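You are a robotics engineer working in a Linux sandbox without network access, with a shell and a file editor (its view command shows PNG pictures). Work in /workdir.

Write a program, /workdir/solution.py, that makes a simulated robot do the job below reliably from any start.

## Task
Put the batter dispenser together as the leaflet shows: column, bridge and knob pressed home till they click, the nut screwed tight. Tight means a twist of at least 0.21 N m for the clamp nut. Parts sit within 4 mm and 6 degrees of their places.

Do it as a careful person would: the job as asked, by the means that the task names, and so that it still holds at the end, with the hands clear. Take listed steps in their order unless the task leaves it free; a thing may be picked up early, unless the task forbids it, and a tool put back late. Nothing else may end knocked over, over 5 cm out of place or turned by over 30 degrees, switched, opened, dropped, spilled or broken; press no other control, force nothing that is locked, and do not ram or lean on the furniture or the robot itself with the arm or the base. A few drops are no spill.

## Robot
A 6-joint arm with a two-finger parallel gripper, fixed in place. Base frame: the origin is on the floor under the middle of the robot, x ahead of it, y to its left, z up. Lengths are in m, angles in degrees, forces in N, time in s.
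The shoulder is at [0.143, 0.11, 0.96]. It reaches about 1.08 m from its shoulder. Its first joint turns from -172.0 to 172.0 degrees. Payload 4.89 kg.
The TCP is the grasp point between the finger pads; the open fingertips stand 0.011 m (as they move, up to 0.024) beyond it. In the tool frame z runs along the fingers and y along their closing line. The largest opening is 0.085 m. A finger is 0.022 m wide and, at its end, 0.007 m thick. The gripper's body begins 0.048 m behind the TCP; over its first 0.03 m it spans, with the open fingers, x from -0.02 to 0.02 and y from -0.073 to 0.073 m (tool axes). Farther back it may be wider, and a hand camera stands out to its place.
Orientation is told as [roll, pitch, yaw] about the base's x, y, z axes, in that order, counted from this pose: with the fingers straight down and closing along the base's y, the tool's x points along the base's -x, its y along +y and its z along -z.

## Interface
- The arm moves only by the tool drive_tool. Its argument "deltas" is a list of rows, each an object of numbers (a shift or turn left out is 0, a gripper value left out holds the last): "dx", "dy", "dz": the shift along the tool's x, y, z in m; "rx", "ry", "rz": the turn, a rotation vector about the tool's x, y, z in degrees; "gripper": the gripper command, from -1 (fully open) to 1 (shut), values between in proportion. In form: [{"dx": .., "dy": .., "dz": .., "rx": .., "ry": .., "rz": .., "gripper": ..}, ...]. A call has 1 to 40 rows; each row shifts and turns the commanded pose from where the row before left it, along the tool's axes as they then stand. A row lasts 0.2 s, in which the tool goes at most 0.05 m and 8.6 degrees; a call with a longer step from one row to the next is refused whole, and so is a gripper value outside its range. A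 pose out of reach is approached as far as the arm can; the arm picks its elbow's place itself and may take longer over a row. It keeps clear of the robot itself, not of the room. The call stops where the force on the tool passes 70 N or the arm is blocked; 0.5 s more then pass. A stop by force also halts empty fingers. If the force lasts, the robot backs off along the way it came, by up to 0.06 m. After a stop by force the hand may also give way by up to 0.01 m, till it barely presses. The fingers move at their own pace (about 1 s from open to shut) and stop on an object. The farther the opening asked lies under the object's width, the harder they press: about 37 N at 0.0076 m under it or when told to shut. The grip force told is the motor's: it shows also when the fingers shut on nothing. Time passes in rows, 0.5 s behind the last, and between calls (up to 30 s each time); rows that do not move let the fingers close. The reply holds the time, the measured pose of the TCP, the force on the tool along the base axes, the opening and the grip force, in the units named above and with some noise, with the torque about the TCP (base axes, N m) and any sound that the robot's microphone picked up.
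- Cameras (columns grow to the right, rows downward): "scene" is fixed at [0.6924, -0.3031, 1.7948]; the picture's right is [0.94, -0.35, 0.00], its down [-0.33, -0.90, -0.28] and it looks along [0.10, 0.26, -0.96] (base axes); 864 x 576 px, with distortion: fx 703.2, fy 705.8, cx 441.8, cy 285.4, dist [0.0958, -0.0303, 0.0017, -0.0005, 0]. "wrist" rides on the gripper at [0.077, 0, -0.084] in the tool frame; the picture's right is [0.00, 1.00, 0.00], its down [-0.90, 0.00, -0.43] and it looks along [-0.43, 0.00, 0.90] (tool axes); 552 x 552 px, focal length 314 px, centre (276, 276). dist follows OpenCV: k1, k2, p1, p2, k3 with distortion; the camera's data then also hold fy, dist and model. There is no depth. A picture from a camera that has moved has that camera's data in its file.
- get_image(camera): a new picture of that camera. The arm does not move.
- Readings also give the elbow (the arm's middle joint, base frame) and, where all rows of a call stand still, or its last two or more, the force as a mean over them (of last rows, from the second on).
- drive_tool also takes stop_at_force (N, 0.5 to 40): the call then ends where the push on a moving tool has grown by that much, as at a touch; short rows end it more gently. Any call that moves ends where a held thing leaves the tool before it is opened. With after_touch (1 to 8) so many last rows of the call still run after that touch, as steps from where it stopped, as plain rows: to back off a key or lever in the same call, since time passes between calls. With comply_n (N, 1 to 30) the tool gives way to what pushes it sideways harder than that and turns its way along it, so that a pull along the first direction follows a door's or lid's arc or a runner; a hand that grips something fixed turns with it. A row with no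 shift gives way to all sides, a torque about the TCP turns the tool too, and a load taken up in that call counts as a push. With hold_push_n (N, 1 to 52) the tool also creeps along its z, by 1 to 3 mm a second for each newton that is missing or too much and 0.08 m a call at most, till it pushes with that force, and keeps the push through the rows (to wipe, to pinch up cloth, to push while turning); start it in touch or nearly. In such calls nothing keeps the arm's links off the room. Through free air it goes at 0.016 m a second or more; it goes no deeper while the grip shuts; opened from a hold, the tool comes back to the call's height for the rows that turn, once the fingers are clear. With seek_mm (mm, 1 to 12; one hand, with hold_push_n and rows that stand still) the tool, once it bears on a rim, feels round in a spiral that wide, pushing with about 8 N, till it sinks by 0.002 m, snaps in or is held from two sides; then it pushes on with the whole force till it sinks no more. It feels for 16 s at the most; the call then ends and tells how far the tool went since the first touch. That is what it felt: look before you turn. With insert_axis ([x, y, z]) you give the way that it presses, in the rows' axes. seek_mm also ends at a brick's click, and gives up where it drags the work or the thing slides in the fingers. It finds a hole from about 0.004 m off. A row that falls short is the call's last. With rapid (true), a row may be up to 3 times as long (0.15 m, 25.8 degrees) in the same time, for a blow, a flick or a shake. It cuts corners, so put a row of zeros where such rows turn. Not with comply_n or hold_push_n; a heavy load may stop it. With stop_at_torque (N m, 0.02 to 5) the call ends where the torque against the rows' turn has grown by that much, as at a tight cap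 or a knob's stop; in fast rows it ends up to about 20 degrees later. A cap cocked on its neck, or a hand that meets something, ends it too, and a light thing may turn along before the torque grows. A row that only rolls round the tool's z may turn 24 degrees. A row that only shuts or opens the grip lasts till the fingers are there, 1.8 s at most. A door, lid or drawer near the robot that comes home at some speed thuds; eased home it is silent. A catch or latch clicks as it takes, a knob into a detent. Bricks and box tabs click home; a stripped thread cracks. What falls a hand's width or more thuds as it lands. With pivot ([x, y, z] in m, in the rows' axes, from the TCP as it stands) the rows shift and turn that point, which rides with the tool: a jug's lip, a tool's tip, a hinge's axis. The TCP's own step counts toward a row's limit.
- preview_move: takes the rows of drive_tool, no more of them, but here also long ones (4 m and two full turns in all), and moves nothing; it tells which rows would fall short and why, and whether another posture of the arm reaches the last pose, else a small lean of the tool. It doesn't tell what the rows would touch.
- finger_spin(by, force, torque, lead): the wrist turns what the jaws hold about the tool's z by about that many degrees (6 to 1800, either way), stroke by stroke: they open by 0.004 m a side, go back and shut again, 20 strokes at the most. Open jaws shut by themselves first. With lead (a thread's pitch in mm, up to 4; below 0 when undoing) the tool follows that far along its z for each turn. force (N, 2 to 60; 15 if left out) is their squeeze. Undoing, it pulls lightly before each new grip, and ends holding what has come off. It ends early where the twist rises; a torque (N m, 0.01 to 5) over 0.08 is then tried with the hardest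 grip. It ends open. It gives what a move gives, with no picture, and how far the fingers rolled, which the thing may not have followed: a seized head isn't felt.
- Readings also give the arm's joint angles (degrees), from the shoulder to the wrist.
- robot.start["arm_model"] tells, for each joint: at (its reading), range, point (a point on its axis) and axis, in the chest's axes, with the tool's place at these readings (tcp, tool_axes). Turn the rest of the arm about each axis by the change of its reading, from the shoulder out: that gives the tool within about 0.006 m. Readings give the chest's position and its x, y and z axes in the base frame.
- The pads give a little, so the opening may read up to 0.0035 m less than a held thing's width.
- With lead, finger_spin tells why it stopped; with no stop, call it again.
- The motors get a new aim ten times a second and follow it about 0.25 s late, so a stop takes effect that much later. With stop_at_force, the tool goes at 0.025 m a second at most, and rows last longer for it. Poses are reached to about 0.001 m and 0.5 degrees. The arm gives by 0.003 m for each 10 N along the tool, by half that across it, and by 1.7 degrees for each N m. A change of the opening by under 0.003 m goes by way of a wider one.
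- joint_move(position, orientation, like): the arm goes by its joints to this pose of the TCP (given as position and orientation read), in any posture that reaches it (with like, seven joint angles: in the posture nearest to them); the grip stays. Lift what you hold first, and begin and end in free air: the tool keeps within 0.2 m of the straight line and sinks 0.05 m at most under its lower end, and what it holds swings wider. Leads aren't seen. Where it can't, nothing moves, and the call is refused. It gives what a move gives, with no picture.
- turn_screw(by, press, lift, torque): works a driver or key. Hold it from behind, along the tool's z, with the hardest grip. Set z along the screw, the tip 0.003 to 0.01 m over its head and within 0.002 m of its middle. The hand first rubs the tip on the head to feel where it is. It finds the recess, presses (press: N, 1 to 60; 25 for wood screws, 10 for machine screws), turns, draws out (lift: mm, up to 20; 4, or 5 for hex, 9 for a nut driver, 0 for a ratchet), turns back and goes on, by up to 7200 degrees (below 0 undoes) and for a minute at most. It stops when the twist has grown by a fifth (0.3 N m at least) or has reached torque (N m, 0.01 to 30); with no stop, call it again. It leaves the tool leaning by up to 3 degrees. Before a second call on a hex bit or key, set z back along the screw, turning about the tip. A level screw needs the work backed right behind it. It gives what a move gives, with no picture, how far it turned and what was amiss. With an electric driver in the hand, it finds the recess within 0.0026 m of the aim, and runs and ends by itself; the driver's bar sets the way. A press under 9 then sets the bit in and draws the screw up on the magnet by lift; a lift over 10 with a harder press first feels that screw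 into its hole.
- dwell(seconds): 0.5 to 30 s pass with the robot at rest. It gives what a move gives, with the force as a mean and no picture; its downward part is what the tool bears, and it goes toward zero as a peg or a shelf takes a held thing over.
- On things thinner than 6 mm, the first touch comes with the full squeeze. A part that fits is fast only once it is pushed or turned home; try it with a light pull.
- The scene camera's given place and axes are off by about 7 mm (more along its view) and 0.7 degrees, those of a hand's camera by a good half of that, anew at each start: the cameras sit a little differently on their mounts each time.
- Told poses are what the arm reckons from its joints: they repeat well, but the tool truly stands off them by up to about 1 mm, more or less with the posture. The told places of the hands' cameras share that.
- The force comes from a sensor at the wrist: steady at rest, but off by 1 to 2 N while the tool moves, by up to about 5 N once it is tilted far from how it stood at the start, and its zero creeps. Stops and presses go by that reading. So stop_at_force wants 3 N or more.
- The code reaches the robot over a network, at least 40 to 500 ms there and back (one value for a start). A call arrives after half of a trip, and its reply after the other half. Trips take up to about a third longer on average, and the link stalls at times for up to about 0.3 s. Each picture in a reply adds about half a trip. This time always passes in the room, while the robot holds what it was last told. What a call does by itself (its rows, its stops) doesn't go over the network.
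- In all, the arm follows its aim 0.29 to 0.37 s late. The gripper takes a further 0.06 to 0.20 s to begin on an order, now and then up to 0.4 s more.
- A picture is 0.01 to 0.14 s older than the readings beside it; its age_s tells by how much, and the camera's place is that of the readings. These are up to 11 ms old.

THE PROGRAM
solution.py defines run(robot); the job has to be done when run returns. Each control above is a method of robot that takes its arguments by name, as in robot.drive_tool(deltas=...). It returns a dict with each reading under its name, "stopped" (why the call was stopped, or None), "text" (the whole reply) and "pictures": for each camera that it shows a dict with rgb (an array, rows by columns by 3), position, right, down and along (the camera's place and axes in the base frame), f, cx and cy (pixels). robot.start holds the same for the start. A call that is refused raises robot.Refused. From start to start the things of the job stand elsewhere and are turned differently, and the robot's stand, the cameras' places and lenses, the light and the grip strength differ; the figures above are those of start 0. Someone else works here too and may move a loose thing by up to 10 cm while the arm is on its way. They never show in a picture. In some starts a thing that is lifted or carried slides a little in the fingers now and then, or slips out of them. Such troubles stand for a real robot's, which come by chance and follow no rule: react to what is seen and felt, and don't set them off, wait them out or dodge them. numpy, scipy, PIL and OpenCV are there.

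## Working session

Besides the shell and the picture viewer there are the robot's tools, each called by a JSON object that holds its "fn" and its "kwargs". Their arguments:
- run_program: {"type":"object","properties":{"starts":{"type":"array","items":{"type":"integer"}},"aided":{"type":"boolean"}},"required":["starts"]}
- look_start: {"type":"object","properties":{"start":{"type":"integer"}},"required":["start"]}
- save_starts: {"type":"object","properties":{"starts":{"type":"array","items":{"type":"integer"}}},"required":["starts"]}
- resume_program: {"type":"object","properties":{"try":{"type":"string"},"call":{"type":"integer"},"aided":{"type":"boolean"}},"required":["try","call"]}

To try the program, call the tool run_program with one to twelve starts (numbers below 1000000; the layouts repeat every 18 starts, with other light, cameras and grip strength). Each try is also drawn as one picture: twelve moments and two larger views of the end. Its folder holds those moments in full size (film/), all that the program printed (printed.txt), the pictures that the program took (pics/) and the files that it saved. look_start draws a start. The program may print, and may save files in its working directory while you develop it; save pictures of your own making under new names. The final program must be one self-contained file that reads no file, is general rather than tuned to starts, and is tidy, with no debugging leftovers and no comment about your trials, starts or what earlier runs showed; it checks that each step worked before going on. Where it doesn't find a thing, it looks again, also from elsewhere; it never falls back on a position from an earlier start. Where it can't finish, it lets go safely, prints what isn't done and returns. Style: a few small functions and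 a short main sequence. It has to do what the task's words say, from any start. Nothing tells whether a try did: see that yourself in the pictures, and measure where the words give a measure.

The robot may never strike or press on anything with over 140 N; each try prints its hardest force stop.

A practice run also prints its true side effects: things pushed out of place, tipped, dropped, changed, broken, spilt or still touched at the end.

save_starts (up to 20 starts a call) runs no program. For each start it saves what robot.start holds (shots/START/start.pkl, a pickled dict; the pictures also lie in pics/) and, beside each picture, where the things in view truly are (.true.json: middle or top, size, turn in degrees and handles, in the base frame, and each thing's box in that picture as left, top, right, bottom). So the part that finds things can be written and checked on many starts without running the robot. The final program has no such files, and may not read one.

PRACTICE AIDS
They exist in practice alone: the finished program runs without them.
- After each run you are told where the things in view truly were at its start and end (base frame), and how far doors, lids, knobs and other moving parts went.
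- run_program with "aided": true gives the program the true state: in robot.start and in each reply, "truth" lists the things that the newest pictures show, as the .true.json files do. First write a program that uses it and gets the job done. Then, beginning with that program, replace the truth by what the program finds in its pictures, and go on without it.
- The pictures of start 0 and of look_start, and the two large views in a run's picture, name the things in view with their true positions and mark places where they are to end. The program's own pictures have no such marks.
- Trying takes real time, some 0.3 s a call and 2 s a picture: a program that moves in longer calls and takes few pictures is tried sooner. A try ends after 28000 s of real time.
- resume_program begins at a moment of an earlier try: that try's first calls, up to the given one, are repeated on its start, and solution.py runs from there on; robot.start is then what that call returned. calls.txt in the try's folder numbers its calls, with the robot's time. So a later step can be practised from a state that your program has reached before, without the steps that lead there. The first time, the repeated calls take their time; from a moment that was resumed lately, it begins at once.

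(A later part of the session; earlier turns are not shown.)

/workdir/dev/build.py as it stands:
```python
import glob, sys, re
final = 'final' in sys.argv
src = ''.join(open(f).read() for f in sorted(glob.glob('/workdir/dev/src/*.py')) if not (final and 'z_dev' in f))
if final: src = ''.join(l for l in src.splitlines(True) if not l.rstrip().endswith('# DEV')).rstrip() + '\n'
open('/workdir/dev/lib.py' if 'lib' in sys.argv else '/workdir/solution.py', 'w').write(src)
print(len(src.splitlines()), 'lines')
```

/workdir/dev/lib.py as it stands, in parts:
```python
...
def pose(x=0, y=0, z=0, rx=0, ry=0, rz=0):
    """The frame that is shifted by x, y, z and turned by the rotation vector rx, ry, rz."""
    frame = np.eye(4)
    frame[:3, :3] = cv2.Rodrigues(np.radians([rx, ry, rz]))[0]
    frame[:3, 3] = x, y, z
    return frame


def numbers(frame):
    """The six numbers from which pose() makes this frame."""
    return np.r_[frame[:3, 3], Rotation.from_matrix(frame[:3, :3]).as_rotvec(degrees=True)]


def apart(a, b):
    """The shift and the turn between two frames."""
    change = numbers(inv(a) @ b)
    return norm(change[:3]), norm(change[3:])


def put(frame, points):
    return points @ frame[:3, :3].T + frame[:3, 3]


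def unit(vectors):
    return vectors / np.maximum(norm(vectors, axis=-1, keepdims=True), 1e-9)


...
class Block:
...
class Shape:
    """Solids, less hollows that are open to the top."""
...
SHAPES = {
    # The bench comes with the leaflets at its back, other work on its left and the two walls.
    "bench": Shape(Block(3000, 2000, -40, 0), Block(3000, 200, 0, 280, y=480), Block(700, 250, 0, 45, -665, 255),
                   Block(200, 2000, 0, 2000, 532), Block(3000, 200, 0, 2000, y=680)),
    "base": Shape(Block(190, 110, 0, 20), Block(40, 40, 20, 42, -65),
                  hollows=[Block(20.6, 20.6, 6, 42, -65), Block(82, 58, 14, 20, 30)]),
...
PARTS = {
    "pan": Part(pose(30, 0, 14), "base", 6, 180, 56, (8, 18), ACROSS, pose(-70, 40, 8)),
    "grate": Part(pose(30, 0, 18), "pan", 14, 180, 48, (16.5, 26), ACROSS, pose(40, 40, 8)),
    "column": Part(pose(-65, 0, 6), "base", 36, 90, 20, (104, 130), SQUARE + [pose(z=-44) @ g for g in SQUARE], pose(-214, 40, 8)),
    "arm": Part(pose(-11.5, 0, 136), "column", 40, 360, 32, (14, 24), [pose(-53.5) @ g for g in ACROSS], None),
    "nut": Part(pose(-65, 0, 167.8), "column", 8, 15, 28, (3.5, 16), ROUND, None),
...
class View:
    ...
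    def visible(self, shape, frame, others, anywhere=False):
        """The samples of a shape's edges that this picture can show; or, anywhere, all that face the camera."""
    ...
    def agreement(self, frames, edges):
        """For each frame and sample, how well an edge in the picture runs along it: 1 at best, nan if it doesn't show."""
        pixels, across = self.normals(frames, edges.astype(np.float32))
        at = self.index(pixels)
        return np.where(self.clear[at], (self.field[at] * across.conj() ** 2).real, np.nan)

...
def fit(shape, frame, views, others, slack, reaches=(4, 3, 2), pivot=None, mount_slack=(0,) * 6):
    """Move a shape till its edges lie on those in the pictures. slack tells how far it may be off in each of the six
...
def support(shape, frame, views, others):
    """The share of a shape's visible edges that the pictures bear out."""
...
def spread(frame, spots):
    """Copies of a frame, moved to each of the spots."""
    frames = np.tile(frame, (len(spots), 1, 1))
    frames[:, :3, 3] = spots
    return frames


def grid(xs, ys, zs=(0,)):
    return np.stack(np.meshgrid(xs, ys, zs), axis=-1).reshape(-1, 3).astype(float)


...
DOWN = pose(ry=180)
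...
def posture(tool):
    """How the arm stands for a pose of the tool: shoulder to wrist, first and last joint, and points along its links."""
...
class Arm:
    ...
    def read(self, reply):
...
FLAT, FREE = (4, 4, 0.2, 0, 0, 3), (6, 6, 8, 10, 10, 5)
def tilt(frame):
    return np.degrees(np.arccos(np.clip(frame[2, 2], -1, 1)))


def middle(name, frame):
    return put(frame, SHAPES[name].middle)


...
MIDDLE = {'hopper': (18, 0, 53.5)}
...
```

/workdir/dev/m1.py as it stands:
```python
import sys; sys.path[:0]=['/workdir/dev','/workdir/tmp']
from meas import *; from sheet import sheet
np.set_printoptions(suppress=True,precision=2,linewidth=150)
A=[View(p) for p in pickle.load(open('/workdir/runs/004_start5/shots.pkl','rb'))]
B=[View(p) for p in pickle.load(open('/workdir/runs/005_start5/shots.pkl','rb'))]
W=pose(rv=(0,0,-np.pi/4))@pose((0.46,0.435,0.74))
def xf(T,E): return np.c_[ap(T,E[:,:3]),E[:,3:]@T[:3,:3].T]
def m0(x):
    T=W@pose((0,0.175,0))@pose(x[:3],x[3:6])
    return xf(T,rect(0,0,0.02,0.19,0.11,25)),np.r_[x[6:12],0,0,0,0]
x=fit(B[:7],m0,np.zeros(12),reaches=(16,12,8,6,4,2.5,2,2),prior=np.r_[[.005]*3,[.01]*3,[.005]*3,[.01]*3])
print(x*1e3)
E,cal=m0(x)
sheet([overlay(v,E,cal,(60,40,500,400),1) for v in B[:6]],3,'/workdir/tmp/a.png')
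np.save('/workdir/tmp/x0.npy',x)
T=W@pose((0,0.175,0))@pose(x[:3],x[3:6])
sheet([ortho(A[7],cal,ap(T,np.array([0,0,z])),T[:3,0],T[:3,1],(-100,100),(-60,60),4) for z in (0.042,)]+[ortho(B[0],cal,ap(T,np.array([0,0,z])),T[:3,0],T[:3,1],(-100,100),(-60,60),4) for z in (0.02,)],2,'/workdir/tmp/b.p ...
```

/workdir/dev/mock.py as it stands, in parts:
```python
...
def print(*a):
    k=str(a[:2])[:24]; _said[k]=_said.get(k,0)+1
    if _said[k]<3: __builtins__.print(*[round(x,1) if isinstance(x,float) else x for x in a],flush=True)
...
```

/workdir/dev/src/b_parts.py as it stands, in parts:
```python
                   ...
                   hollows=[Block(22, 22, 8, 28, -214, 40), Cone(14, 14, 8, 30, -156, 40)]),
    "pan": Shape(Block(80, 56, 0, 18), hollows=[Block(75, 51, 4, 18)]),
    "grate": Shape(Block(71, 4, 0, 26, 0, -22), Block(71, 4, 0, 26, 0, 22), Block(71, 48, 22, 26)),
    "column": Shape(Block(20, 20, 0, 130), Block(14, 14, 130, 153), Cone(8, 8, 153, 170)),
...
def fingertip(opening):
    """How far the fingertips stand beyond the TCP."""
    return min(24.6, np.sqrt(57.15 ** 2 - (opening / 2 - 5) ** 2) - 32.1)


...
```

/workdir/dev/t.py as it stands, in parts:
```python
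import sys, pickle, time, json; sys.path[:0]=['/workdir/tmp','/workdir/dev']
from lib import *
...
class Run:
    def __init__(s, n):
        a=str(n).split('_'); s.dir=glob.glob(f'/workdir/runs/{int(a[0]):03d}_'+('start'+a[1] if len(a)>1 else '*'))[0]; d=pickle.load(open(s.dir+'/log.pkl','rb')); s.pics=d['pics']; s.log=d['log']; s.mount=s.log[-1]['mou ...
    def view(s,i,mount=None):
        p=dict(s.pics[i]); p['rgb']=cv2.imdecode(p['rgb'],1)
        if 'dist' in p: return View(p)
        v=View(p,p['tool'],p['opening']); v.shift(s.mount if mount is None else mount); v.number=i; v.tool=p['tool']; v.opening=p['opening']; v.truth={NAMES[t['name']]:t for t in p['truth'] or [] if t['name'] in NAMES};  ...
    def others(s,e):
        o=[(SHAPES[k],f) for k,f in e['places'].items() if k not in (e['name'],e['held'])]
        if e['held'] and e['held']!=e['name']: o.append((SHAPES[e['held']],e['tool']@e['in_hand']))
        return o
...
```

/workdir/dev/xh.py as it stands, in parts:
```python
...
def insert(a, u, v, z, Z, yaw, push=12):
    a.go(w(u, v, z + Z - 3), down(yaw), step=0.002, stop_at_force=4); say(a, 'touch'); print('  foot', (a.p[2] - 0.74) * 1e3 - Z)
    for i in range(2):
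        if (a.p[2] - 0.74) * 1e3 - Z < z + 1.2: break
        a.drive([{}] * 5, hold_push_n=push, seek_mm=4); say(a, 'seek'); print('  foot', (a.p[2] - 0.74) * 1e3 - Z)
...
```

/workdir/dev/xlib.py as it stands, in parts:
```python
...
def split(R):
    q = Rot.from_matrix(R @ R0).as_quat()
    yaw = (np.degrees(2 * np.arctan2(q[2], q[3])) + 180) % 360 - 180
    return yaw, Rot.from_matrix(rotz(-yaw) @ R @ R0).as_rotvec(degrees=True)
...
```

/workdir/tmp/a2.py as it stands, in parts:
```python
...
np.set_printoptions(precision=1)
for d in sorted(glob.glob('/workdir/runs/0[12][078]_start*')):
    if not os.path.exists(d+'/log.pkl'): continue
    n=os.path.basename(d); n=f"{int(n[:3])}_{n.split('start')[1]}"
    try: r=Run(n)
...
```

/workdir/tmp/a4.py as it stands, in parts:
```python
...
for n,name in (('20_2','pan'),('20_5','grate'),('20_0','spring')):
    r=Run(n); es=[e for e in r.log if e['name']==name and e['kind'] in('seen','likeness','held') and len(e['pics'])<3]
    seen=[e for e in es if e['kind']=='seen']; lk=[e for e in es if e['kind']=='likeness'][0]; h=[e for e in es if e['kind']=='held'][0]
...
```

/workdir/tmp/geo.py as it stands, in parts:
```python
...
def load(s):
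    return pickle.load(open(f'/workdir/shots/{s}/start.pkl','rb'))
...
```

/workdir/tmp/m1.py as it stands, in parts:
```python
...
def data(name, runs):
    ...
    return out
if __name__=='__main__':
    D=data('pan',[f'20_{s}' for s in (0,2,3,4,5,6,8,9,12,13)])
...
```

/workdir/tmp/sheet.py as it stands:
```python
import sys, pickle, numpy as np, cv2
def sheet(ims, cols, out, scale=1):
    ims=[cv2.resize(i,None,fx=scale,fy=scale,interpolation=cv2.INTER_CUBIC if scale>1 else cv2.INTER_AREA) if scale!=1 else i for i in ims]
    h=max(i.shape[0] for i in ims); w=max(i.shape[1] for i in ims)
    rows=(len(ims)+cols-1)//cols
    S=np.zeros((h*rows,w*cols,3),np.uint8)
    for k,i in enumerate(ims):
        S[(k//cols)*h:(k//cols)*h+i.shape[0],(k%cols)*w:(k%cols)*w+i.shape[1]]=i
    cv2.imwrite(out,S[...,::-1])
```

```bash
cd /workdir && cat > tmp/m2.py <<'E'
import sys; sys.path.insert(0,'/workdir/tmp')
from m1 import *
D=data('grate',[f'20_{s}' for s in (0,3,4,5,8,9,13)])
def mk(p):
    L,W,H,slot,pitch,sw=p
    return Shape(Block(L,4,0,H,0,-W/2+2),Block(L,4,0,H,0,W/2-2),Block(L,W,22,H),hollows=[Block(slot,sw,21,H,pitch*(i-3.5)) for i in range(8)])
def ev(s,free=False):
    sc=[]; dz=[]
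    for on,f,vs,o in D:
        g=fit(s,f,vs,o,FLAT,(4,3,2),pose(*middle('grate',f)))[0]; sc.append(support(s,g,vs,o))
        if free:
            h=fit(s,g,vs,o,FREE,(9,6,4,3,2),pose(*middle('grate',f)))[0]; dz.append((sc[-1],numbers(inv(g)@h)[2],tilt(h),support(s,h,vs,o)-sc[-1]))
    return (np.mean(sc),np.array(dz).T) if free else np.mean(sc)
print(ev(SHAPES['grate'],True))
p=np.array([71,48,26,4.4,8.4,40]); best=ev(mk(p)); print(len(D),best)
for i,step in ((3,.5),(4,.1),(5,1),(0,.5),(1,.5),(2,.5),(3,.3),(4,.05)):
    for sg in (-1,1):
        while True:
            q=p.copy(); q[i]+=sg*step; s=ev(mk(q))
            if s>best+.002: best,p=s,q
            else: break
print(p,best,flush=True)
print(ev(mk(p),True))
E
OMP_NUM_THREADS=1 timeout 570 python tmp/m2.py
```

```text
(np.float64(0.7674300320922399), array([[ 0.71,  0.85,  0.61,  0.85,  0.64,  0.87,  0.72,  0.87,  0.74,  0.84,  0.69,  0.87,  0.72],
       [-0.18, -0.58, -0.25, -0.53, -0.11, -0.44, -0.60, -0.27, -0.28, -0.74, -0.32, -0.47, -0.34],
       [ 4.51,  0.48,  1.82,  0.29,  0.74,  0.53,  2.57,  0.30,  2.51,  0.45,  0.73,  0.49,  2.29],
       [ 0.04, -0.01,  0.01,  0.00,  0.00, -0.01,  0.01,  0.00,  0.05, -0.02,  0.04, -0.01,  0.02]]))
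13 0.6900247460072606
[71.00 48.00 26.00  4.40  8.40 39.00] 0.6960202177581535
(np.float64(0.6960202177581535), array([[ 0.73,  0.68,  0.66,  0.69,  0.65,  0.75,  0.69,  0.62,  0.73,  0.73,  0.71,  0.71,  0.71],
       [-0.65, -0.48, -0.30, -0.54, -0.05, -0.37, -0.42, -0.58, -0.00, -0.63, -0.19, -0.42, -0.26],
       [ 4.05,  0.64,  2.25,  0.46,  0.57,  0.50,  1.49,  0.57,  1.14,  0.73,  0.77,  0.68,  0.80],
       [-0.02, -0.00,  0.00,  0.01, -0.00,  0.00,  0.00,  0.02,  0.02,  0.00, -0.01,  0.01, -0.00]]))
```

```bash
cd /workdir && cp -r dev/src dev/src_v3 && python - <<'E'
import re
p='dev/src/b_parts.py'; s=open(p).read()
s=s.replace('''"pan": Shape(Block(80, 56, 0, 18), hollows=[Block(75, 51, 4, 18)]),''','''"pan": Shape(Block(79, 55, 0, 18), hollows=[Block(75.4, 51, 1, 18)]),''')
s=s.replace('''Block(71, 48, 22, 26)),''','''Block(71, 48, 22, 26),
                   hollows=[Block(4.4, 39, 21, 26, x) for x in np.linspace(-29.4, 29.4, 8)]),''')
open(p,'w').write(s)
E
python dev/build.py lib && cat > tmp/h1.py <<'E'
import sys; sys.path.insert(0,'/workdir/dev')
from t import *
import os
np.set_printoptions(precision=1)
def events(n):
    r=Run(n); last=None
    for e in r.log:
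        if e['kind']=='seen' and e['name']==last and not e['held']: last=None
        if e['kind']=='likeness': last=e['name']; ih=e['in_hand']; ref=e; k=0
        if e['kind']=='held':
            if e['name']!=last: last=e['name']; ih=e['in_hand']; ref=None; k=0
            t=e['truth'].get(last)
            if t and k<2: yield r,e,ih,ref,t,k
            k+=1
def check(name,view,expected,others):
    shape=SHAPES[name]; pads=view.tool@pose(z=fingertip(view.opening)-8)
    shifts=(grid(np.arange(-3,3.1),[0])@pads[:3,:3].T+grid([0],[0],np.arange(-28,7))[:,None]).reshape(-1,3)
    pitched=[pads@pose(ry=p)@inv(pads)@expected for p in np.arange(-45,46,1.5)]
    slides=np.vstack([spread(f,f[:3,3]+shifts) for f in pitched])
    edges=view.visible(shape,expected,others)
    slid=slides[np.nansum(view.agreement(slides,edges[::len(edges)//200+1]),axis=1).argmax()]
    frames=[fit(shape,f,[view],others,(.7,.7,.7,.3,1,.3),pivot=pads)[0] for f in (expected,slid)]
    return [support(shape,f,[view],others) for f in frames],[numbers(inv(pads)@f@inv(expected)@pads) for f in frames],frames
if __name__=='__main__':
  out=[]
  for n in sys.argv[2:]:
    for r,e,ih,ref,t,k in events(n):
        name=e['name']; v=r.view(e['pics'][0]); f=e['tool']@ih; mid=np.array(MIDDLE.get(name,SHAPES[name].middle))
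        s,ch,fr=check(name,v,f,r.others(e))
        err=[np.array(t['centre'])*1000-put(g,mid) for g in [f]+fr]
        out.append(dict(n=n,p=e['pics'][0],name=name,k=k,s=s,ch=ch,err=err,tilts=[t['tilt']]+[tilt(g) for g in [f]+fr]))
  pickle.dump(out,open(sys.argv[1],'wb'))
E
(OMP_NUM_THREADS=1 python tmp/h1.py tmp/h_a.pkl 20_{0,2,3,4,5,6,8,9,10,11,12,13} 17_5 17_7 & OMP_NUM_THREADS=1 python tmp/h1.py tmp/h_b.pkl 18_{0,1,2,3,4,6,8,9,10,11,12,13}; wait)
cat > tmp/h2.py <<'E'
import pickle,numpy as np
from numpy.linalg import norm
np.set_printoptions(precision=1,suppress=True,floatmode='fixed')
D=sum((pickle.load(open(f'/workdir/tmp/h_{x}.pkl','rb')) for x in 'ab'),[])
for name in dict.fromkeys(d['name'] for d in D):
    E=[d for d in D if d['name']==name]; slid=lambda d: abs(d['err'][0][2])>3 or abs(d['tilts'][0]-d['tilts'][1])>2.5
    U=[d for d in E if not slid(d)]
    print(name,len(U),'s0 min/med %.2f %.2f'%(min(d['s'][0] for d in U),np.median([d['s'][0] for d in U])),'worst gains',[f"{d['s'][0]:.2f}>{d['s'][1]:.2f}" for d in sorted(U,key=lambda d:d['s'][0]-d['s'][1])[:3]])
    for d in E:
        if slid(d): print('    ',d['n'],d['p'],'true',d['err'][0],d['tilts'][0],f"{d['s'][0]:.2f}>{d['s'][1]:.2f}",'left',d['err'][2],round(d['tilts'][3]))
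E
python tmp/h2.py
```

```text
1279 lines
pan 42 s0 min/med 0.33 0.53 worst gains ['0.43>0.72', '0.33>0.60', '0.34>0.59']
     20_10 16 true [-1.4 -0.1  3.5] 0 0.43>0.55 left [ 0.6 -3.0  5.3] 5
grate 46 s0 min/med 0.22 0.53 worst gains ['0.44>0.79', '0.45>0.78', '0.44>0.77']
     18_11 18 true [ 3.3 -4.3  1.4] 4 0.35>0.78 left [ 7.6 -8.8 -1.4] 43
     18_11 19 true [ 5.1 -0.7  2.8] 8 0.43>0.72 left [11.8 -1.2  7.5] 33
column 29 s0 min/med 0.41 0.65 worst gains ['0.54>0.65', '0.68>0.77', '0.60>0.68']
     20_13 37 true [-0.6 -0.1  7.9] 1 0.41>0.36 left [-1.1 -0.0 30.7] 2
     20_13 38 true [-0.3  0.8  8.1] 1 0.45>0.24 left [ 13.7 -13.4   8.7] 39
     17_5 19 true [  0.6   0.0 -20.2] 0 0.38>0.55 left [ 0.4 -1.4  1.6] 1
     18_3 20 true [  1.1  -1.4 -13.7] 1 0.37>0.70 left [-0.7 -0.4  3.7] 3
     18_3 21 true [  1.4  -1.3 -14.1] 0 0.32>0.60 left [ 0.8 -1.7  4.6] 4
arm 34 s0 min/med 0.27 0.70 worst gains ['0.44>0.86', '0.27>0.66', '0.39>0.66']
     20_8 44 true [-1.0  0.4 -3.7] 3 0.55>0.63 left [-0.7 -0.3 -0.8] 3
     20_8 45 true [-0.9  0.0 -3.5] 3 0.63>0.64 left [-0.7 -0.6 -0.8] 3
     20_9 45 true [-0.3  1.0 -6.3] 7 0.33>0.51 left [-0.7  0.5 -3.3] 4
     20_9 46 true [-1.1  0.9 -9.9] 12 0.30>0.52 left [-0.8 -0.4 -1.1] 11
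     18_11 34 true [ 1.6 -1.5 -4.9] 7 0.43>0.60 left [ 0.4 -1.3  0.1] 7
     18_11 35 true [ 1.6 -2.3 -5.3] 1 0.40>0.63 left [ 0.0 -1.7 -1.0] 0
nut 26 s0 min/med 0.39 0.62 worst gains ['0.39>0.51', '0.47>0.57', '0.48>0.57']
     18_11 43 true [ 0.9 -1.2  3.4] 39 0.15>0.61 left [ 0.3 -2.3  0.4] 39
     18_11 44 true [ 0.3 -1.8  2.5] 10 0.33>0.81 left [ 0.6 -0.9  1.8] 9
hopper 31 s0 min/med 0.37 0.47 worst gains ['0.42>0.54', '0.43>0.52', '0.42>0.49']
rod 24 s0 min/med 0.41 0.51 worst gains ['0.49>0.69', '0.52>0.67', '0.54>0.69']
     20_0 76 true [-0.5 -0.1  4.3] 0 0.48>0.66 left [-1.4  0.8 -1.2] 2
     18_0 56 true [-2.3  1.3  4.9] 0 0.49>0.67 left [-1.7  1.5  0.8] 0
spring 33 s0 min/med 0.27 0.49 worst gains ['0.27>0.60', '0.34>0.64', '0.34>0.63']
     20_4 105 true [1.0 1.0 1.1] 179 0.45>0.58 left [5.0 1.4 0.8] 17
     20_4 112 true [1.2 0.3 0.9] 179 0.42>0.61 left [3.2 3.0 4.9] 12
     20_4 113 true [0.0 0.7 1.0] 157 0.38>0.58 left [-1.1 -0.4 11.9] 16
     20_8 86 true [-3.7  6.7 15.7] 16 0.36>0.43 left [-5.7 10.0 31.2] 23
     20_8 87 true [-4.1  6.2 15.2] 16 0.26>0.50 left [-4.6  6.9 42.0] 27
     18_11 110 true [ 1.2 -0.8 -9.1] 0 0.31>0.49 left [-5.1 -0.2 15.5] 41
     18_11 111 true [-0.7 -0.6 -8.2] 16 0.33>0.54 left [-2.6  0.2  6.1] 9
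bridge 15 s0 min/med 0.28 0.61 worst gains ['0.28>0.66', '0.28>0.50', '0.39>0.54']
knob 13 s0 min/med 0.55 0.68 worst gains ['0.67>0.74', '0.64>0.71', '0.62>0.65']
```

```bash
cd /workdir && cat > tmp/h3.py <<'E'
import pickle,numpy as np
from numpy.linalg import norm
np.set_printoptions(precision=1,suppress=True,floatmode='fixed')
D=sum((pickle.load(open(f'/workdir/tmp/h_{x}.pkl','rb')) for x in 'ab'),[])
for name in dict.fromkeys(d['name'] for d in D):
    E=[d for d in D if d['name']==name]; slid=lambda d: abs(d['err'][0][2])>3 or abs(d['tilts'][0]-d['tilts'][1])>2.5
    U=[d for d in E if not slid(d)]
    bad=[d for d in U if d['s'][1]-d['s'][0]>.04 and (norm((d['err'][2]-d['err'][0]))>3 or abs(d['tilts'][3]-d['tilts'][0])>3)]
    lat=lambda i: np.percentile([norm(d['err'][i][:2]) for d in U if d['n'].startswith('20')],[50,90])
    print(name,'lat err exp',lat(0),'H0fit',lat(1),'harmful:',' '.join(f"{d['s'][1]-d['s'][0]:.2f}[{d['ch'][1][0]:.0f},{d['ch'][1][2]:.0f},{d['ch'][1][4]:.0f}]" for d in sorted(bad,key=lambda d:d['s'][0]-d['s'][1])[:7]),len(bad))
E
python tmp/h3.py
```

```text
pan lat err exp [1.3 2.0] H0fit [1.0 1.6] harmful: 0.29[-3,-0,-0] 0.27[-2,-2,0] 0.23[-3,2,-0] 0.22[-3,1,-2] 0.20[-3,2,-2] 0.18[-3,2,-3] 0.16[-4,0,-0] 10
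grate lat err exp [0.9 2.5] H0fit [1.0 2.0] harmful: 0.35[-2,10,46] 0.33[-2,8,46] 0.33[-2,0,44] 0.32[-3,-0,-2] 0.28[13,26,42] 0.20[-2,8,46] 0.19[-3,0,43] 11
column lat err exp [1.9 2.2] H0fit [1.6 2.1] harmful: 0.08[-0,4,0] 0.08[-2,2,4] 0.08[0,4,0] 3
arm lat err exp [0.6 1.2] H0fit [1.0 1.3] harmful: 0.06[2,-1,1] 1
nut lat err exp [0.7 1.0] H0fit [0.9 2.0] harmful: 0.11[2,-4,3] 0.10[-3,1,-1] 0.09[-1,3,1] 0.07[-2,2,-0] 0.07[-3,4,-1] 0.06[-2,3,-1] 0.04[-3,5,-3] 7
hopper lat err exp [1.1 2.0] H0fit [1.3 1.9] harmful:  0
rod lat err exp [0.9 1.6] H0fit [1.0 2.0] harmful: 0.10[-3,-2,3] 0.06[-2,3,-0] 0.06[-2,2,-1] 0.06[-3,5,2] 0.06[-2,2,-0] 0.05[-6,8,1] 0.04[-2,2,-2] 7
spring lat err exp [0.9 2.5] H0fit [1.4 2.5] harmful: 0.33[-9,16,-10] 0.30[-2,3,-15] 0.28[-2,8,-27] 0.23[-3,-1,-15] 0.22[-1,-2,42] 0.21[1,5,-12] 0.18[-5,14,-11] 20
bridge lat err exp [1.4 1.8] H0fit [1.6 1.9] harmful: 0.14[-2,3,-7] 0.12[-2,3,-8] 2
knob lat err exp [0.8 1.1] H0fit [1.5 1.8] harmful:  0
```

```bash
cd /workdir && cat > tmp/a5.py <<'E'
import sys; sys.path.insert(0,'/workdir/dev')
from t import *
import os
np.set_printoptions(precision=1)
rows=[]
for d in sorted(glob.glob('/workdir/runs/0[12][078]_start*')):
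    if not os.path.exists(d+'/log.pkl'): continue
    n=os.path.basename(d); n=f"{int(n[:3])}_{n.split('start')[1]}"; r=Run(n); before=None; fresh=False
    for e in r.log:
        if e['name']!='hopper' or 'hopper' not in e['truth']: continue
        if e['kind']=='seen' and not e['held']: before=(e['truth']['hopper']['yaw'],e['frame']); fresh=True
        if e['kind']=='handle': before=(before[0],e['frame'])
        if e['kind']=='held' and fresh:
            fresh=False; tool=inv(e['in_hand']); pad=put(tool,np.array([0,0,12.])); f=e['tool']@e['in_hand']
            yaw=lambda f: np.degrees(np.arctan2(f[1,0],f[0,0]))
            ang=np.degrees(np.arctan2(pad[1],pad[0])); h=put(e['in_hand'],np.array([71,0,90.]))
            true_ang=ang+yaw(before[1])-before[0]
            rows.append((round(true_ang%360),n,'turn',round((e['truth']['hopper']['yaw']-yaw(f))-(before[0]-yaw(before[1])),1),'lean',round(tilt(tool@DOWN)),'handle x',round(h[0])))
for r in sorted(rows): print(*r)
E
python tmp/a5.py
```

```text
119 20_0 turn 2.6 lean 0 handle x -61
119 20_8 turn 1.1 lean 0 handle x -61
120 17_5 turn -0.9 lean 0 handle x -61
120 17_7 turn 0.7 lean 0 handle x -61
121 18_10 turn -1.5 lean 28 handle x -41
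124 18_10 turn -1.6 lean 28 handle x -41
134 18_6 turn -1.8 lean 0 handle x -50
134 18_8 turn 0.1 lean 0 handle x -50
135 18_9 turn 2.1 lean 0 handle x -50
270 18_1 turn -1.4 lean 0 handle x -71
270 18_1 turn -0.9 lean 0 handle x -71
282 18_12 turn 0.8 lean 0 handle x -69
282 18_13 turn 0.3 lean 7 handle x -67
284 20_12 turn 1.7 lean 0 handle x -69
284 20_13 turn -1.1 lean 7 handle x -67
284 20_3 turn 1.1 lean 7 handle x -68
287 18_3 turn 0.9 lean 7 handle x -67
291 18_2 turn -0.3 lean 0 handle x -69
292 18_0 turn 358.5 lean 0 handle x 71
294 18_3 turn 1.0 lean 7 handle x -67
297 18_10 turn 3.3 lean 28 handle x -51
300 20_10 turn 0.4 lean 28 handle x -51
301 20_4 turn -0.9 lean 14 handle x -58
302 18_10 turn 2.3 lean 28 handle x -51
303 18_3 turn 0.9 lean 7 handle x -67
315 18_11 turn -0.4 lean 14 handle x -47
315 18_4 turn -0.7 lean 14 handle x -47
315 18_4 turn 0.0 lean 14 handle x -47
```

```bash
cd /workdir && grep " rod " runs/020_start0/log.txt | head -8 | cut -c1-130; grep " column " runs/020_start13/log.txt | head -7 | cut -c1-130; grep " spring " runs/020_start8/log.txt | head -4 | cut -c1-130; cat > tmp/a6.py <<'E'
import sys; sys.path.insert(0,'/workdir/dev')
from t import *
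np.set_printoptions(precision=1)
# where FREE beat FLAT
for s in (0,2,3,4,5,6,8,9,10,11,12,13):
    r=Run(f'20_{s}'); out=[]
    for e in r.log:
        if e['kind']=='seen' and e['frame'] is not None and e['name'] in PARTS and e['name']!='arm' and tilt(e['frame'])>.01:
            t=e['truth'].get(e['name']); lv=[o for o in e['options'] if o[1]>0]
            if lv and t: out.append(f"{e['name']} p{e['pics'][-1]}x{len(e['pics'])} {max(o[0] for o in lv):.2f}<{e['score']:.2f} t{tilt(e['frame']):.0f}/{t['tilt']};")
    print(s,*out[:7])
E
python tmp/a6.py
```

```text
[59 #18 p8] seen rod 0.21 0.21/0.20 [ -3.2 -11.2   0.0   0.0   0.0  -6.0] err [-39.9  23.8  -0.6] tilt 0/0
[59 #18 p8] seen rod 0.68 of28  err [ 0.3 -1.5  0.9] tilt 0/0
[981 #338 p73] seen rod 0.65 of22  err [ 0.4 -1.3 -4.4] tilt 0/0
[981 #338 p73] sits rod [-226.4   38.8 -123.7] 0.0
[1019 #341 p74] there rod 0.53 [2.0 0.0]
[1027 #345 p74] grip rod 12 36.9 [ 0.3  0.2  0.1 -0.1 -0.1  0.4] lean 0.0 
[1027 #346 p75] likeness rod 356 err [ 1.5 -1.0 -4.2] tilt 0/0
[1035 #349 p76] held rod 0.59 0.68 0.67 [-0.6 -0.2 -0.0  0.1  0.2 -0.1] err [ 0.8 -0.4 -4.3] tilt 0/0
[61 #18 p8] seen column 0.73 0.63/0.73 [-0.8  1.2 -6.8 -2.8  2.4  0.1] err [ 3.1  0.5 -7.5] tilt 4/0
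[266 #93 p31] seen column 0.62 0.62 [ 5.0 -0.6  0.6  2.5 -2.8 -5.6] err [ 0.7 -2.8 -6.9] tilt 1/0
[266 #93 p31] sits column [-199.7    7.1   -4.0] 5.31
[273 #96 p32] there column 0.46 [-1.8  4.1]
[287 #101 p34] seen column 0.59 0.59 [-4.9  3.8 -0.9  1.6  2.0  5.5] err [ 0.7 -0.4 -7.9] tilt 2/0
[293 #104 p35] there column 0.36 [1.4 1.4]
[301 #108 p35] grip column 20 23.6 [ 0.0  0.1 -1.2  0.4 -0.1  0.3] lean 1.79 
[59 #18 p8] seen spring 0.62 of15  err [  0.5   1.0 -14.2] tilt 14/0
[887 #368 p80] seen spring 0.58 0.58 [-0.5 -2.3  1.4 -5.1  4.7 -1.1] err [  1.4   0.7 -12.7] tilt 19/0
[887 #368 p80] sits spring [-213.6 -195.7 -206.1] 18.59
[896 #371 p81] there spring 0.32 [-0.5 -8.5]
0 bridge p8x9 0.60<0.69 t1/0; rod p8x9 0.58<0.68 t0/0;
2 pan p18x2 0.67<0.78 t2/0;
3 knob p111x2 0.68<0.78 t2/1;
4 nut p8x9 0.66<0.91 t9/0; rod p77x2 0.52<0.65 t1/1; spring p98x3 0.35<0.64 t80/90; spring p102x2 0.24<0.64 t91/90; spring p117x2 0.26<0.35 t11/153;
5 grate p26x2 0.58<0.75 t7/0;
6 pan p17x2 0.59<0.74 t1/0;
8 spring p8x9 0.50<0.62 t14/0; rod p71x2 0.67<0.76 t1/0;
9 rod p8x9 0.60<0.74 t0/0;
10 pan p12x2 0.58<0.66 t2/0; column p56x2 0.55<0.63 t1/0; rod p82x2 0.48<0.61 t1/1; spring p91x2 0.48<0.59 t1/0;
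11 rod p8x9 0.66<0.75 t0/0; pan p28x2 0.65<0.73 t4/4;
12 rod p87x2 0.53<0.62 t1/0; spring p106x2 0.08<0.18 t9/25; spring p106x2 0.51<0.59 t95/25; spring p115x3 0.29<0.60 t92/25; spring p117x2 0.37<0.45 t90/25; spring p119x2 0.24<0.38 t20/25; spring p130x3 0.29<0.43 t91/25;
13 column p8x9 0.63<0.73 t4/0; column p40x2 0.64<0.71 t1/0; spring p97x3 0.30<0.57 t87/27; rod p99x2 0.39<0.65 t3/3; spring p101x2 0.34<0.51 t90/27; spring p103x2 0.29<0.47 t94/27; spring p105x2 0.35<0.65 t90/27;
```

```bash
cd /workdir && head -12 runs/020_start0/log.txt | cut -c1-130; grep -h "seen board" runs/020_start*/log.txt | cut -c1-130; grep "MOVED" runs/020_start{0,2,3,5,6,8,9,10}/log.txt | cut -c1-120 | head; sed -n '/TROUBLE the pan/,/grip column/p' runs/020_start11/log.txt | grep -v "there\|seen [a-z]* 0.[6-9].*p[0-9]*x\|likeness" | grep "pan\|grate" | cut -c1-140 | head -50
```

```text
[0 #0 p-1] seen base 0.83 of7  
[15 #2 p0] seen base 0.69 0.69 [11.6  2.5 -0.4  0.0  0.0  0.3] 
[41 #12 p5] mount [ 2.7  1.2 -4.4  3.3 -2.0  8.3] [828.0  34.6 739.4   0.0   0.0 -45.3]
[41 #12 p5] seen base 0.84 0.84 [-2.8  0.2 -0.1  0.0  0.0 -1.1] 
[41 #12 p5] seen board 0.69 0.69 [-41.4  -0.8   0.0   0.0   0.0   0.1] err [-30.2  28.5  -0.6] tilt 0/0
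[59 #18 p8] seen bridge 0.29 0.29/0.34 [ 9.2  0.1 -0.0  0.0  0.0 -0.1] err [-23.8  22.9  -0.1] tilt 0/0
[59 #18 p8] seen bridge 0.69 of28  err [-0.7 -0.4  1.5] tilt 1/0
[59 #18 p8] seen column 0.08 0.08/0.10 [ 0.0 -9.1 -0.0  0.0  0.0  4.8] err [-36.0  23.1  -0.6] tilt 0/0
[59 #18 p8] seen column 0.63 of27  err [ 0.8 -1.8 -0.7] tilt 0/0
[59 #18 p8] seen grate 0.42 0.42/0.38 [12.0 -0.3  0.2  0.0  0.0  1.3] err [-21.4  19.5  -0.4] tilt 0/0
[59 #18 p8] seen hopper 0.18 0.18/0.19 [-8.8 -1.8 -0.2  0.0  0.0 -6.9] err [-40.0  31.5  -0.3] tilt 0/0
[59 #18 p8] seen hopper 0.61 of23  err [ 0.6 -1.2 -0.1] tilt 0/0
[41 #12 p5] seen board 0.69 0.69 [-41.4  -0.8   0.0   0.0   0.0   0.1] err [-30.2  28.5  -0.6] tilt 0/0
[39 #12 p5] seen board 0.67 0.67 [ 2.3 -0.6 -0.1  0.0  0.0  0.1] err [ 1.1  0.0 -0.7] tilt 0/0
[40 #12 p5] seen board 0.65 0.65 [-1.0 -0.9  0.1  0.0  0.0  0.1] err [-2.4  3.1 -0.0] tilt 0/0
[38 #12 p5] seen board 0.63 0.63 [-1.1 -0.8  0.0  0.0  0.0  0.1] err [-2.4  0.1 -0.6] tilt 0/0
[43 #12 p5] seen board 0.65 0.65 [-1.5 -1.0  0.1  0.0  0.0  0.2] err [-1.0  0.1 -0.5] tilt 0/0
[42 #12 p5] seen board 0.61 0.61 [-1.1 -0.8 -0.0  0.0  0.0  0.1] err [-0.8 -1.3 -0.4] tilt 0/0
[40 #12 p5] seen board 0.57 0.57 [-1.1 -0.6  0.0  0.0  0.0  0.1] err [-1.6  1.8 -0.1] tilt 0/0
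[44 #12 p5] seen board 0.64 0.64 [-0.9 -0.7  0.1  0.0  0.0  0.2] err [-0.6  1.0 -0.9] tilt 0/0
[41 #12 p5] seen board 0.64 0.64 [-0.8 -0.8 -0.1  0.0  0.0  0.0] err [-2.1  0.3 -0.4] tilt 0/0
[44 #12 p5] seen board 0.7 0.70 [-0.7 -0.8 -0.0  0.0  0.0  0.1] err [-1.6 -0.9 -0.2] tilt 0/0
[43 #12 p5] seen board 0.71 0.71 [-0.5 -0.8  0.2  0.0  0.0  0.0] err [-1.7  2.6  0.6] tilt 0/0
[47 #12 p5] seen board 0.71 0.71 [-0.5 -0.8 -0.1  0.0  0.0  0.1] err [ 0.3 -0.3 -1.2] tilt 0/0
runs/020_start3/log.txt:[1234 #456 p105] TRUTH MOVED spring [ 4.0 -4.0 -2.0] tilt 1
[140 #37 p14] TROUBLE the pan slipped out of the fingers
[167 #47 p18] seen grate 0.62 0.62 [-0.4  1.1  0.1  0.0  0.0 -0.0] err [-0.3  2.9 -0.3] tilt 0/0
[167 #47 p18] seen pan 0.7 of18  err [-0.1  2.2  0.0] tilt 0/0
[226 #57 p22] seen pan 0.59 of28  err [-0.2  2.3 -0.3] tilt 0/0
[226 #57 p22] sits pan [-165.4  -24.1   -5.9] 0.42
[264 #64 p23] grip pan 56 21.1 [ 1.0 -0.2 -0.1 -0.0  0.0 -0.0] lean 7.0 
[275 #68 p25] held pan 0.26 0.38 0.46 [ 0.3  0.0  2.7  0.1 -1.5  0.3] err [ 1.3 -0.3 -2.9] tilt 2/0
[283 #71 p25] touch pan [ 0.3 -0.1  3.5] F [-0.4 -1.0 -0.2] M [ 2.0 -1.0 -3.0] o 56 stop
[283 #72 p26] held pan 0.37 0.44 0.42 [ 0.4  0.2 -0.6 -0.2 -0.3  0.3] err [ 1.4 -0.3 -2.3] tilt 0/1
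[286 #73 p26] push pan [0.0 0.2 3.6] F [ 0.1 -1.5  1.0] M [14.0  8.0  0.0] o 56 stop
[296 #74 p26] seek pan [-0.1 -2.2  0.2] F [ 1.3 -0.1  0.4] M [ 6.0  3.0 -4.0] o 56 stop
[314 #81 p28] seen pan 0.73 0.65/0.73 [ 1.7  0.8  1.1  1.2 -3.4 -0.7] err [-0.1  1.8 -2.3] tilt 4/4
[314 #81 p28] sits pan [-1.2  0.4  1.1] 3.7
[340 #91 p32] seen pan 0.68 0.68 [ 0.1  0.1 -0.5  0.2  0.1  0.3] err [-0.2  1.9 -2.8] tilt 4/4
[340 #91 p32] sits pan [-1.4  0.7  0.5] 3.62
[359 #98 p33] grip pan 56 20.3 [-0.4 -0.6  0.3  0.0 -0.1 -0.1] lean 10.8 
[365 #102 p35] held pan 0.76 0.77 0.77 [ 0.0  0.0  0.0 -0.0  0.0 -0.0] err [-1.0  1.7 -2.3] tilt 0/2
[373 #105 p35] touch pan [-0.3 -0.3  2.4] F [-0.7 -0.9 -0.5] M [ 1.0  1.0 -2.0] o 56 stop
[373 #106 p36] held pan 0.68 0.8 0.8 [-0.2 -0.2 -0.3  0.1 -0.0 -0.0] err [-1.2  1.7 -1.6] tilt 0/2
[377 #107 p36] push pan [-0.7 -0.3 -0.7] F [-1.2 -1.2  7.6] M [-17.0  12.0  -3.0] o 56 
[396 #114 p38] seen pan 0.69 0.69/0.75 [ 0.2  1.5 -0.3  0.0  0.0 -0.2] err [-1.0  0.3 -0.7] tilt 0/0
[396 #114 p38] sits pan [-1.2 -1.0 -0.3] 0.21
[409 #119 p40] seen pan 0.68 0.68/0.73 [ 0.7 -2.1 -0.3  0.0  0.0  0.3] err [ 0.0  2.2 -1.0] tilt 0/0
[409 #119 p40] sits pan [-0.2  1.0 -0.7] 0.09
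[423 #124 p42] seen grate 0.81 0.81/0.81 [ 0.6 -0.1 -0.4  0.0  0.0 -0.3] err [ 0.1  2.5 -0.7] tilt 0/0
[423 #124 p42] sits grate [ -87.9 -103.7  -10.4] 0.31
[443 #131 p43] grip grate 48 20.1 [-0.5 -0.1 -0.9  0.1 -0.2 -0.1] lean 7.0 
[455 #135 p45] SLID grate 0.31 0.36 0.47 [ 0.3 -0.2  0.2 -0.2 10.8  0.0] err [ 2.6 -1.7 -0.2] tilt 11/0
[455 #135 p45] TROUBLE the grate doesn't go onto its seat
[464 #136 p45] TROUBLE the grate slipped out of the fingers
[490 #146 p49] seen grate 0.85 of18  err [-0.2  2.5 -0.1] tilt 0/0
[536 #151 p51] seen pan 0.65 0.65/0.63 [-0.1 -0.1 -0.2  0.0  0.0  0.1] err [ 0.2  2.2 -1.2] tilt 0/0
[536 #151 p51] sits pan [-0.0  1.0 -0.9] 0.15
[552 #156 p53] seen grate 0.86 of25  err [ 0.2  2.0 -0.2] tilt 0/0
[552 #156 p53] sits grate [-352.0  158.8  -17.9] 52.55
[581 #163 p54] grip grate 48 21.0 [ 0.1  0.0  0.0 -0.2 -0.1  0.1] lean 7.0 
[593 #167 p56] held grate 0.24 0.54 0.54 [-0.7  0.1 -0.2  0.1  0.1  0.1] err [-0.9  0.9 -0.1] tilt 0/0
[600 #170 p56] touch grate [ 0.7  0.2 14.5] F [ 0.5 -0.5  1.4] M [11.0  2.0  1.0] o 48 stop
[600 #171 p57] held grate 0.48 0.54 0.55 [ 0.2 -0.0  0.2  0.2 -0.2  0.1] err [-1.0  1.3 -0.0] tilt 0/0
[604 #172 p57] push grate [ 0.9  0.3 14.3] F [ 0.6 -1.0  1.1] M [7.0 2.0 0.0] o 48 stop
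[609 #173 p57] seek grate [-1.2 -2.1  0.2] F [ 0.3 -0.3  1.6] M [ 1.0 -4.0  2.0] o 48 stop
[628 #180 p59] seen grate 0.72 0.72/0.55 [-0.6  0.4 -0.3  0.0  0.0 -0.3] err [ 0.3  2.5 -0.6] tilt 0/0
[628 #180 p59] sits grate [ 0.2 -0.7 -0.3] 0.27
```

```bash
cd /workdir
cat > tmp/b2.py <<'E'
import sys; sys.path.insert(0,'/workdir/dev')
from t import *
np.set_printoptions(precision=1)
for s in (0,2,3,4,5,6,8,9,10,11,12,13):
    r=Run(f'20_{s}'); tb=[np.array(t['centre'])*1000 for p in r.pics for t in p['truth'] or [] if t['name']=='dispenser base'][0]
    err={}; loose=[]; out=[]; first=False
    for e in r.log:
        n=e['name']
        if e['kind']=='seen' and e['frame'] is not None and len(e['pics'])==2:
            t=tb if n=='base' else np.array(e['truth'][n]['centre'])*1000 if n in e['truth'] else None
            if t is not None: err[n]=(put(e['frame'],np.array(MIDDLE.get(n,SHAPES[n].middle)))-t)[:2]; loose.append(err[n]) if norm(err[n])<4 else 0
        if e['kind']=='likeness': first=True; pick=e['tool']
        if e['kind']=='held' and first:
            first=False; f=e['tool']@e['in_hand']; h=(put(f,np.array(MIDDLE.get(n,SHAPES[n].middle)))-np.array(e['truth'][n]['centre'])*1000)[:2]
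            m=err[PARTS[n].guide]-h; x=unit(e['tool'][:2,0]); y=unit(e['tool'][:2,1])
            out.append(f"{n[:3]}({m@x:.1f},{m@y:.1f}|{apart(pick,e['tool'])[1]:.0f})")
    print(s,'bias',np.mean(loose,0),'sd',np.std(loose,0),*out[:10])
E
python tmp/b2.py; grep -h " mount " runs/020_start{0,2,3,4,5,6,8,9,10,11,12,13}/log.txt | cut -c12-60
```

```text
0 bias [ 0.8 -0.5] sd [0.4 0.8] pan(-2.4,0.5|180) gra(-7.8,-0.4|1) col(-0.5,0.1|1) arm(1.7,-0.5|172) nut(0.3,-0.2|12) hop(-1.4,1.3|2) rod(-1.0,-1.0|1) spr(-0.1,0.3|21) bri(0.7,0.5|1) kno(0.2,-0.6|11)
2 bias [ 0.6 -0.8] sd [0.3 0.2] pan(-1.5,0.1|180)
3 bias [0.2 1.3] sd [0.4 0.4] pan(2.0,0.8|180) gra(-0.1,1.1|1) col(-0.2,1.1|1) arm(0.3,1.6|25) nut(-1.2,2.2|30) hop(0.8,1.1|1) rod(0.6,-1.2|132) spr(-1.3,0.9|59) bri(-1.9,-0.7|180) kno(0.3,-0.6|130)
4 bias [0.9 0.7] sd [0.6 0.5] pan(0.1,1.7|180) gra(0.6,-0.6|180) col(0.5,0.8|5) arm(-0.6,1.4|12) nut(2.1,1.7|72) hop(0.2,0.0|0) rod(1.4,0.6|140) spr(-1.1,0.5|126) spr(-2.8,1.2|91) spr(2.7,0.8|146)
5 bias [-1.3  0.5] sd [0.4 0.9] pan(2.6,-1.0|180) gra(-0.3,-0.7|0)
6 bias [-0.3 -0.4] sd [0.4 0.3] pan(1.3,-0.9|180)
8 bias [1.0 0.8] sd [0.4 0.4] pan(1.5,1.1|179) gra(0.7,0.4|1) col(0.5,0.7|0) arm(-1.3,-0.8|175) nut(0.1,2.0|38) hop(-2.2,1.9|1) rod(0.3,0.8|6) spr(-7.5,-1.1|148) bri(0.1,0.4|1) kno(-1.5,0.4|38)
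9 bias [0.7 1.2] sd [0.3 0.5] pan(0.5,2.2|180) gra(-0.5,1.8|1) col(0.1,0.5|4) arm(-1.5,-2.0|140)
10 bias [-0.1  2.1] sd [0.5 0.4] pan(-2.7,-0.3|180) gra(-0.1,1.5|0) col(-0.7,-1.2|92) arm(1.5,1.6|120) arm(0.7,0.4|45) nut(0.9,2.1|13) hop(0.3,0.3|1) rod(-0.0,0.8|7) spr(-0.4,1.6|9) bri(-0.2,0.9|0)
11 bias [-0.1  2.2] sd [0.3 0.5] pan(2.9,1.2|180) pan(-0.2,1.2|3) gra(-1.7,-1.0|180) gra(-0.9,-1.6|128) col(-0.2,0.3|4) arm(-1.2,-1.4|175)
12 bias [-1.0 -0.6] sd [0.3 0.4] pan(2.9,-1.1|180) gra(0.3,-1.1|0) gra(-0.1,-1.2|43) col(0.2,0.9|2) arm(-0.2,-1.1|0) nut(0.7,0.3|20) hop(0.6,-1.4|0) rod(-2.5,-1.1|137) spr(-0.4,-0.0|34)
13 bias [0.7 0.1] sd [0.4 0.9] pan(0.6,1.4|180) gra(0.1,1.1|1) col(0.2,0.2|2) arm(1.3,-1.0|177) nut(-0.8,-1.3|21) hop(-0.9,0.2|1) rod(0.6,-0.3|147) spr(-0.2,-1.1|174)
 mount [ 2.7  1.2 -4.4  3.3 -2.0  8.3] [828.0  34
 mount [2.3 0.5 0.9 3.6 1.3 3.2] [898.2  34.2 739
 mount [ 0.9 -2.9 -3.4  1.1 -1.0 -2.0] [933.3   1
 mount [-2.6 -0.4  5.9 -0.6 -2.1  0.1] [934.0 212
 mount [ 5.7 -3.7  2.2  3.0  4.6 -1.7] [755.4 106
 mount [ 1.5  0.2 -2.4  1.0  0.2  0.9] [791.3 140
 mount [ 4.8  1.8 -5.1 -3.5 -4.2 10.9] [757.5 107
 mount [-2.1  2.0 -0.1  2.1  0.1 -6.0] [792.3 142
 mount [ 0.5 -1.8  6.2  3.9 -0.0  1.0] [1003.5   
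 mount [ 3.3 -1.4 -2.4  0.7  0.7 -1.2] [932.9 214
 mount [1.1 3.3 7.9 0.7 1.9 1.4] [896.6 105.6 739
 mount [-2.1 -1.7  1.5  2.2  3.4 -1.5] [933.9  71
```

```bash
cd /workdir && cat > tmp/b3.py <<'E'
import sys; sys.path.insert(0,'/workdir/dev')
from t import *
np.set_printoptions(precision=1)
for s in sys.argv[1:]:
    r=Run(s); tb=[np.array(t['centre'])*1000 for p in r.pics for t in p['truth'] or [] if t['name']=='dispenser base'][0]
    base=[e for e in r.log if e['name']=='base' and e['kind']=='seen'][-1]['frame']
    print(s,'true',tb)
    for i in range(0,26):
        v=r.view(i); e=next(e for e in r.log if e['pics'] and max(e['pics'])>=i and 'board' in e['places'])
        o=[(SHAPES[k],f) for k,f in e['places'].items() if k not in('base',e['held'])]+([(SHAPES[e['held']],v.tool@e['in_hand'])] if e['held'] else [])
        if len(v.visible(SHAPES['base'],base,o))<120: continue
        f=fit(SHAPES['base'],base,[v],o,(4,4,3,0,0,3),(6,4,3,2))[0]
        print(' ',i,'cam',(v.frame[:3,3]-tb).round(),'lean',round(tilt(v.tool@DOWN)),'roll',round(posture(v.tool).roll),'err',middle('base',f)-tb,round(numbers(f)[5],1))
E
python tmp/b3.py 20_11 20_12
```

```text
20_11 true [933.0 212.0 761.0]
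  0 cam [-111.0  -26.0  307.0] lean 5 roll -9 err [-0.2  2.5 -0.4] -45.2
  1 cam [-181.0  -40.0  130.0] lean 35 roll -9 err [-0.2  2.3 -0.1] -45.2
  2 cam [ 68.0 -44.0 170.0] lean 0 roll -143 err [0.1 2.6 0.3] -44.8
  3 cam [-41.0 -66.0 170.0] lean 0 roll -54 err [-0.4  2.6  0.2] -45.1
  4 cam [-63.0  45.0 170.0] lean 0 roll 36 err [-0.1  2.5 -0.7] -45.2
  5 cam [ 46.0  67.0 170.0] lean 0 roll 127 err [-0.1  2.5 -0.4] -45.0
  6 cam [-381.0   31.0  296.0] lean 0 roll -12 err [ 2.0  1.4 -1.6] -45.1
  7 cam [-225.0 -145.0  296.0] lean 0 roll -11 err [0.1 2.1 0.1] -45.1
  9 cam [-14.0  81.0 214.0] lean 0 roll 82 err [ 0.0  2.6 -0.8] -45.0
  10 cam [ 16.0 -74.0 211.0] lean 0 roll -99 err [-0.0  2.4  0.2] -45.3
  11 cam [-132.0 -120.0  196.0] lean 0 roll -100 err [ 0.9  3.1 -1.5] -45.5
  12 cam [-160.0   36.0  196.0] lean 0 roll 80 err [ 1.5  2.2 -1.4] -45.2
  13 cam [ -78.0 -116.0  161.0] lean 7 roll -134 err [ 0.6  3.2 -1.2] -45.4
  15 cam [-110.0  -20.0  356.0] lean 5 roll -9 err [-0.1  2.5 -0.7] -45.1
  16 cam [-382.0   33.0  294.0] lean 0 roll -12 err [ 4.3  2.1 -3.5] -45.0
  17 cam [-225.0 -145.0  296.0] lean 0 roll -11 err [0.3 2.4 0.3] -45.0
  19 cam [-15.0  81.0 211.0] lean 0 roll 82 err [ 0.1  2.7 -0.8] -45.0
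  20 cam [ 16.0 -75.0 211.0] lean 0 roll -99 err [-0.0  2.2  0.2] -45.3
  21 cam [-130.0 -119.0  196.0] lean 0 roll -100 err [ 0.8  3.0 -1.2] -45.4
  22 cam [-159.0   36.0  197.0] lean 0 roll 79 err [ 1.2  2.5 -1.4] -45.2
  23 cam [ -77.0 -115.0  161.0] lean 7 roll -134 err [ 0.6  3.1 -1.4] -45.5
  25 cam [-42.0  51.0 130.0] lean 7 roll 50 err [ 0.3  2.9 -0.7] -45.1
20_12 true [898.0 106.0 761.0]
  0 cam [-81.0 -15.0 308.0] lean 0 roll -9 err [-1.4 -0.4 -1.2] -44.9
  1 cam [-213.0  -28.0  172.0] lean 35 roll -11 err [-1.3 -0.3 -0.8] -44.9
  2 cam [ 46.0 -47.0 163.0] lean 0 roll -144 err [-1.6  0.1 -0.9] -44.9
  3 cam [-52.0 -58.0 163.0] lean 0 roll -54 err [-1.4 -0.5 -0.4] -45.0
  4 cam [-64.0  42.0 163.0] lean 0 roll 36 err [-1.4 -0.3 -0.9] -44.9
  5 cam [ 36.0  52.0 163.0] lean 0 roll 126 err [-1.4 -0.6 -0.9] -45.0
  6 cam [-379.0   39.0  288.0] lean 0 roll -14 err [ 2.0 -0.4 -3.0] -45.0
  7 cam [-219.0 -141.0  287.0] lean 0 roll -11 err [-1.3 -0.2 -0.1] -44.9
  9 cam [-10.0  69.0 204.0] lean 0 roll 81 err [-1.2 -0.3 -1.1] -44.9
  10 cam [  6.0 -71.0 205.0] lean 0 roll -99 err [-1.3 -1.0 -0.3] -45.1
  12 cam [-154.0   24.0  188.0] lean 0 roll 79 err [-0.3  0.0 -1.5] -45.1
  13 cam [-99.0 -96.0 163.0] lean 0 roll -141 err [-0.5  0.1 -1.3] -45.2
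  15 cam [-31.0  30.0 132.0] lean 0 roll 42 err [-1.2 -0.4 -0.3] -44.9
  16 cam [-28.0  28.0 106.0] lean 1 roll 41 err [-1.1 -0.7 -0.1] -44.8
  17 cam [ 14.0  48.0 194.0] lean 0 roll 81 err [-1.4 -0.3 -1.1] -44.8
  18 cam [ 24.0 -92.0 195.0] lean 0 roll -99 err [-1.4 -1.1 -0.1] -45.2
  19 cam [ 22.0 -91.0 193.0] lean 0 roll -99 err [-1.4 -0.8 -0.4] -45.1
  20 cam [ 12.0  50.0 194.0] lean 0 roll 81 err [-1.1 -0.5 -0.9] -44.9
  22 cam [ -74.0 -196.0  197.0] lean 0 roll -100 err [-1.4 -0.8 -0.5] -45.0
  25 cam [-32.0  30.0 153.0] lean 0 roll 42 err [-1.7 -0.9 -2.2] -45.3
```

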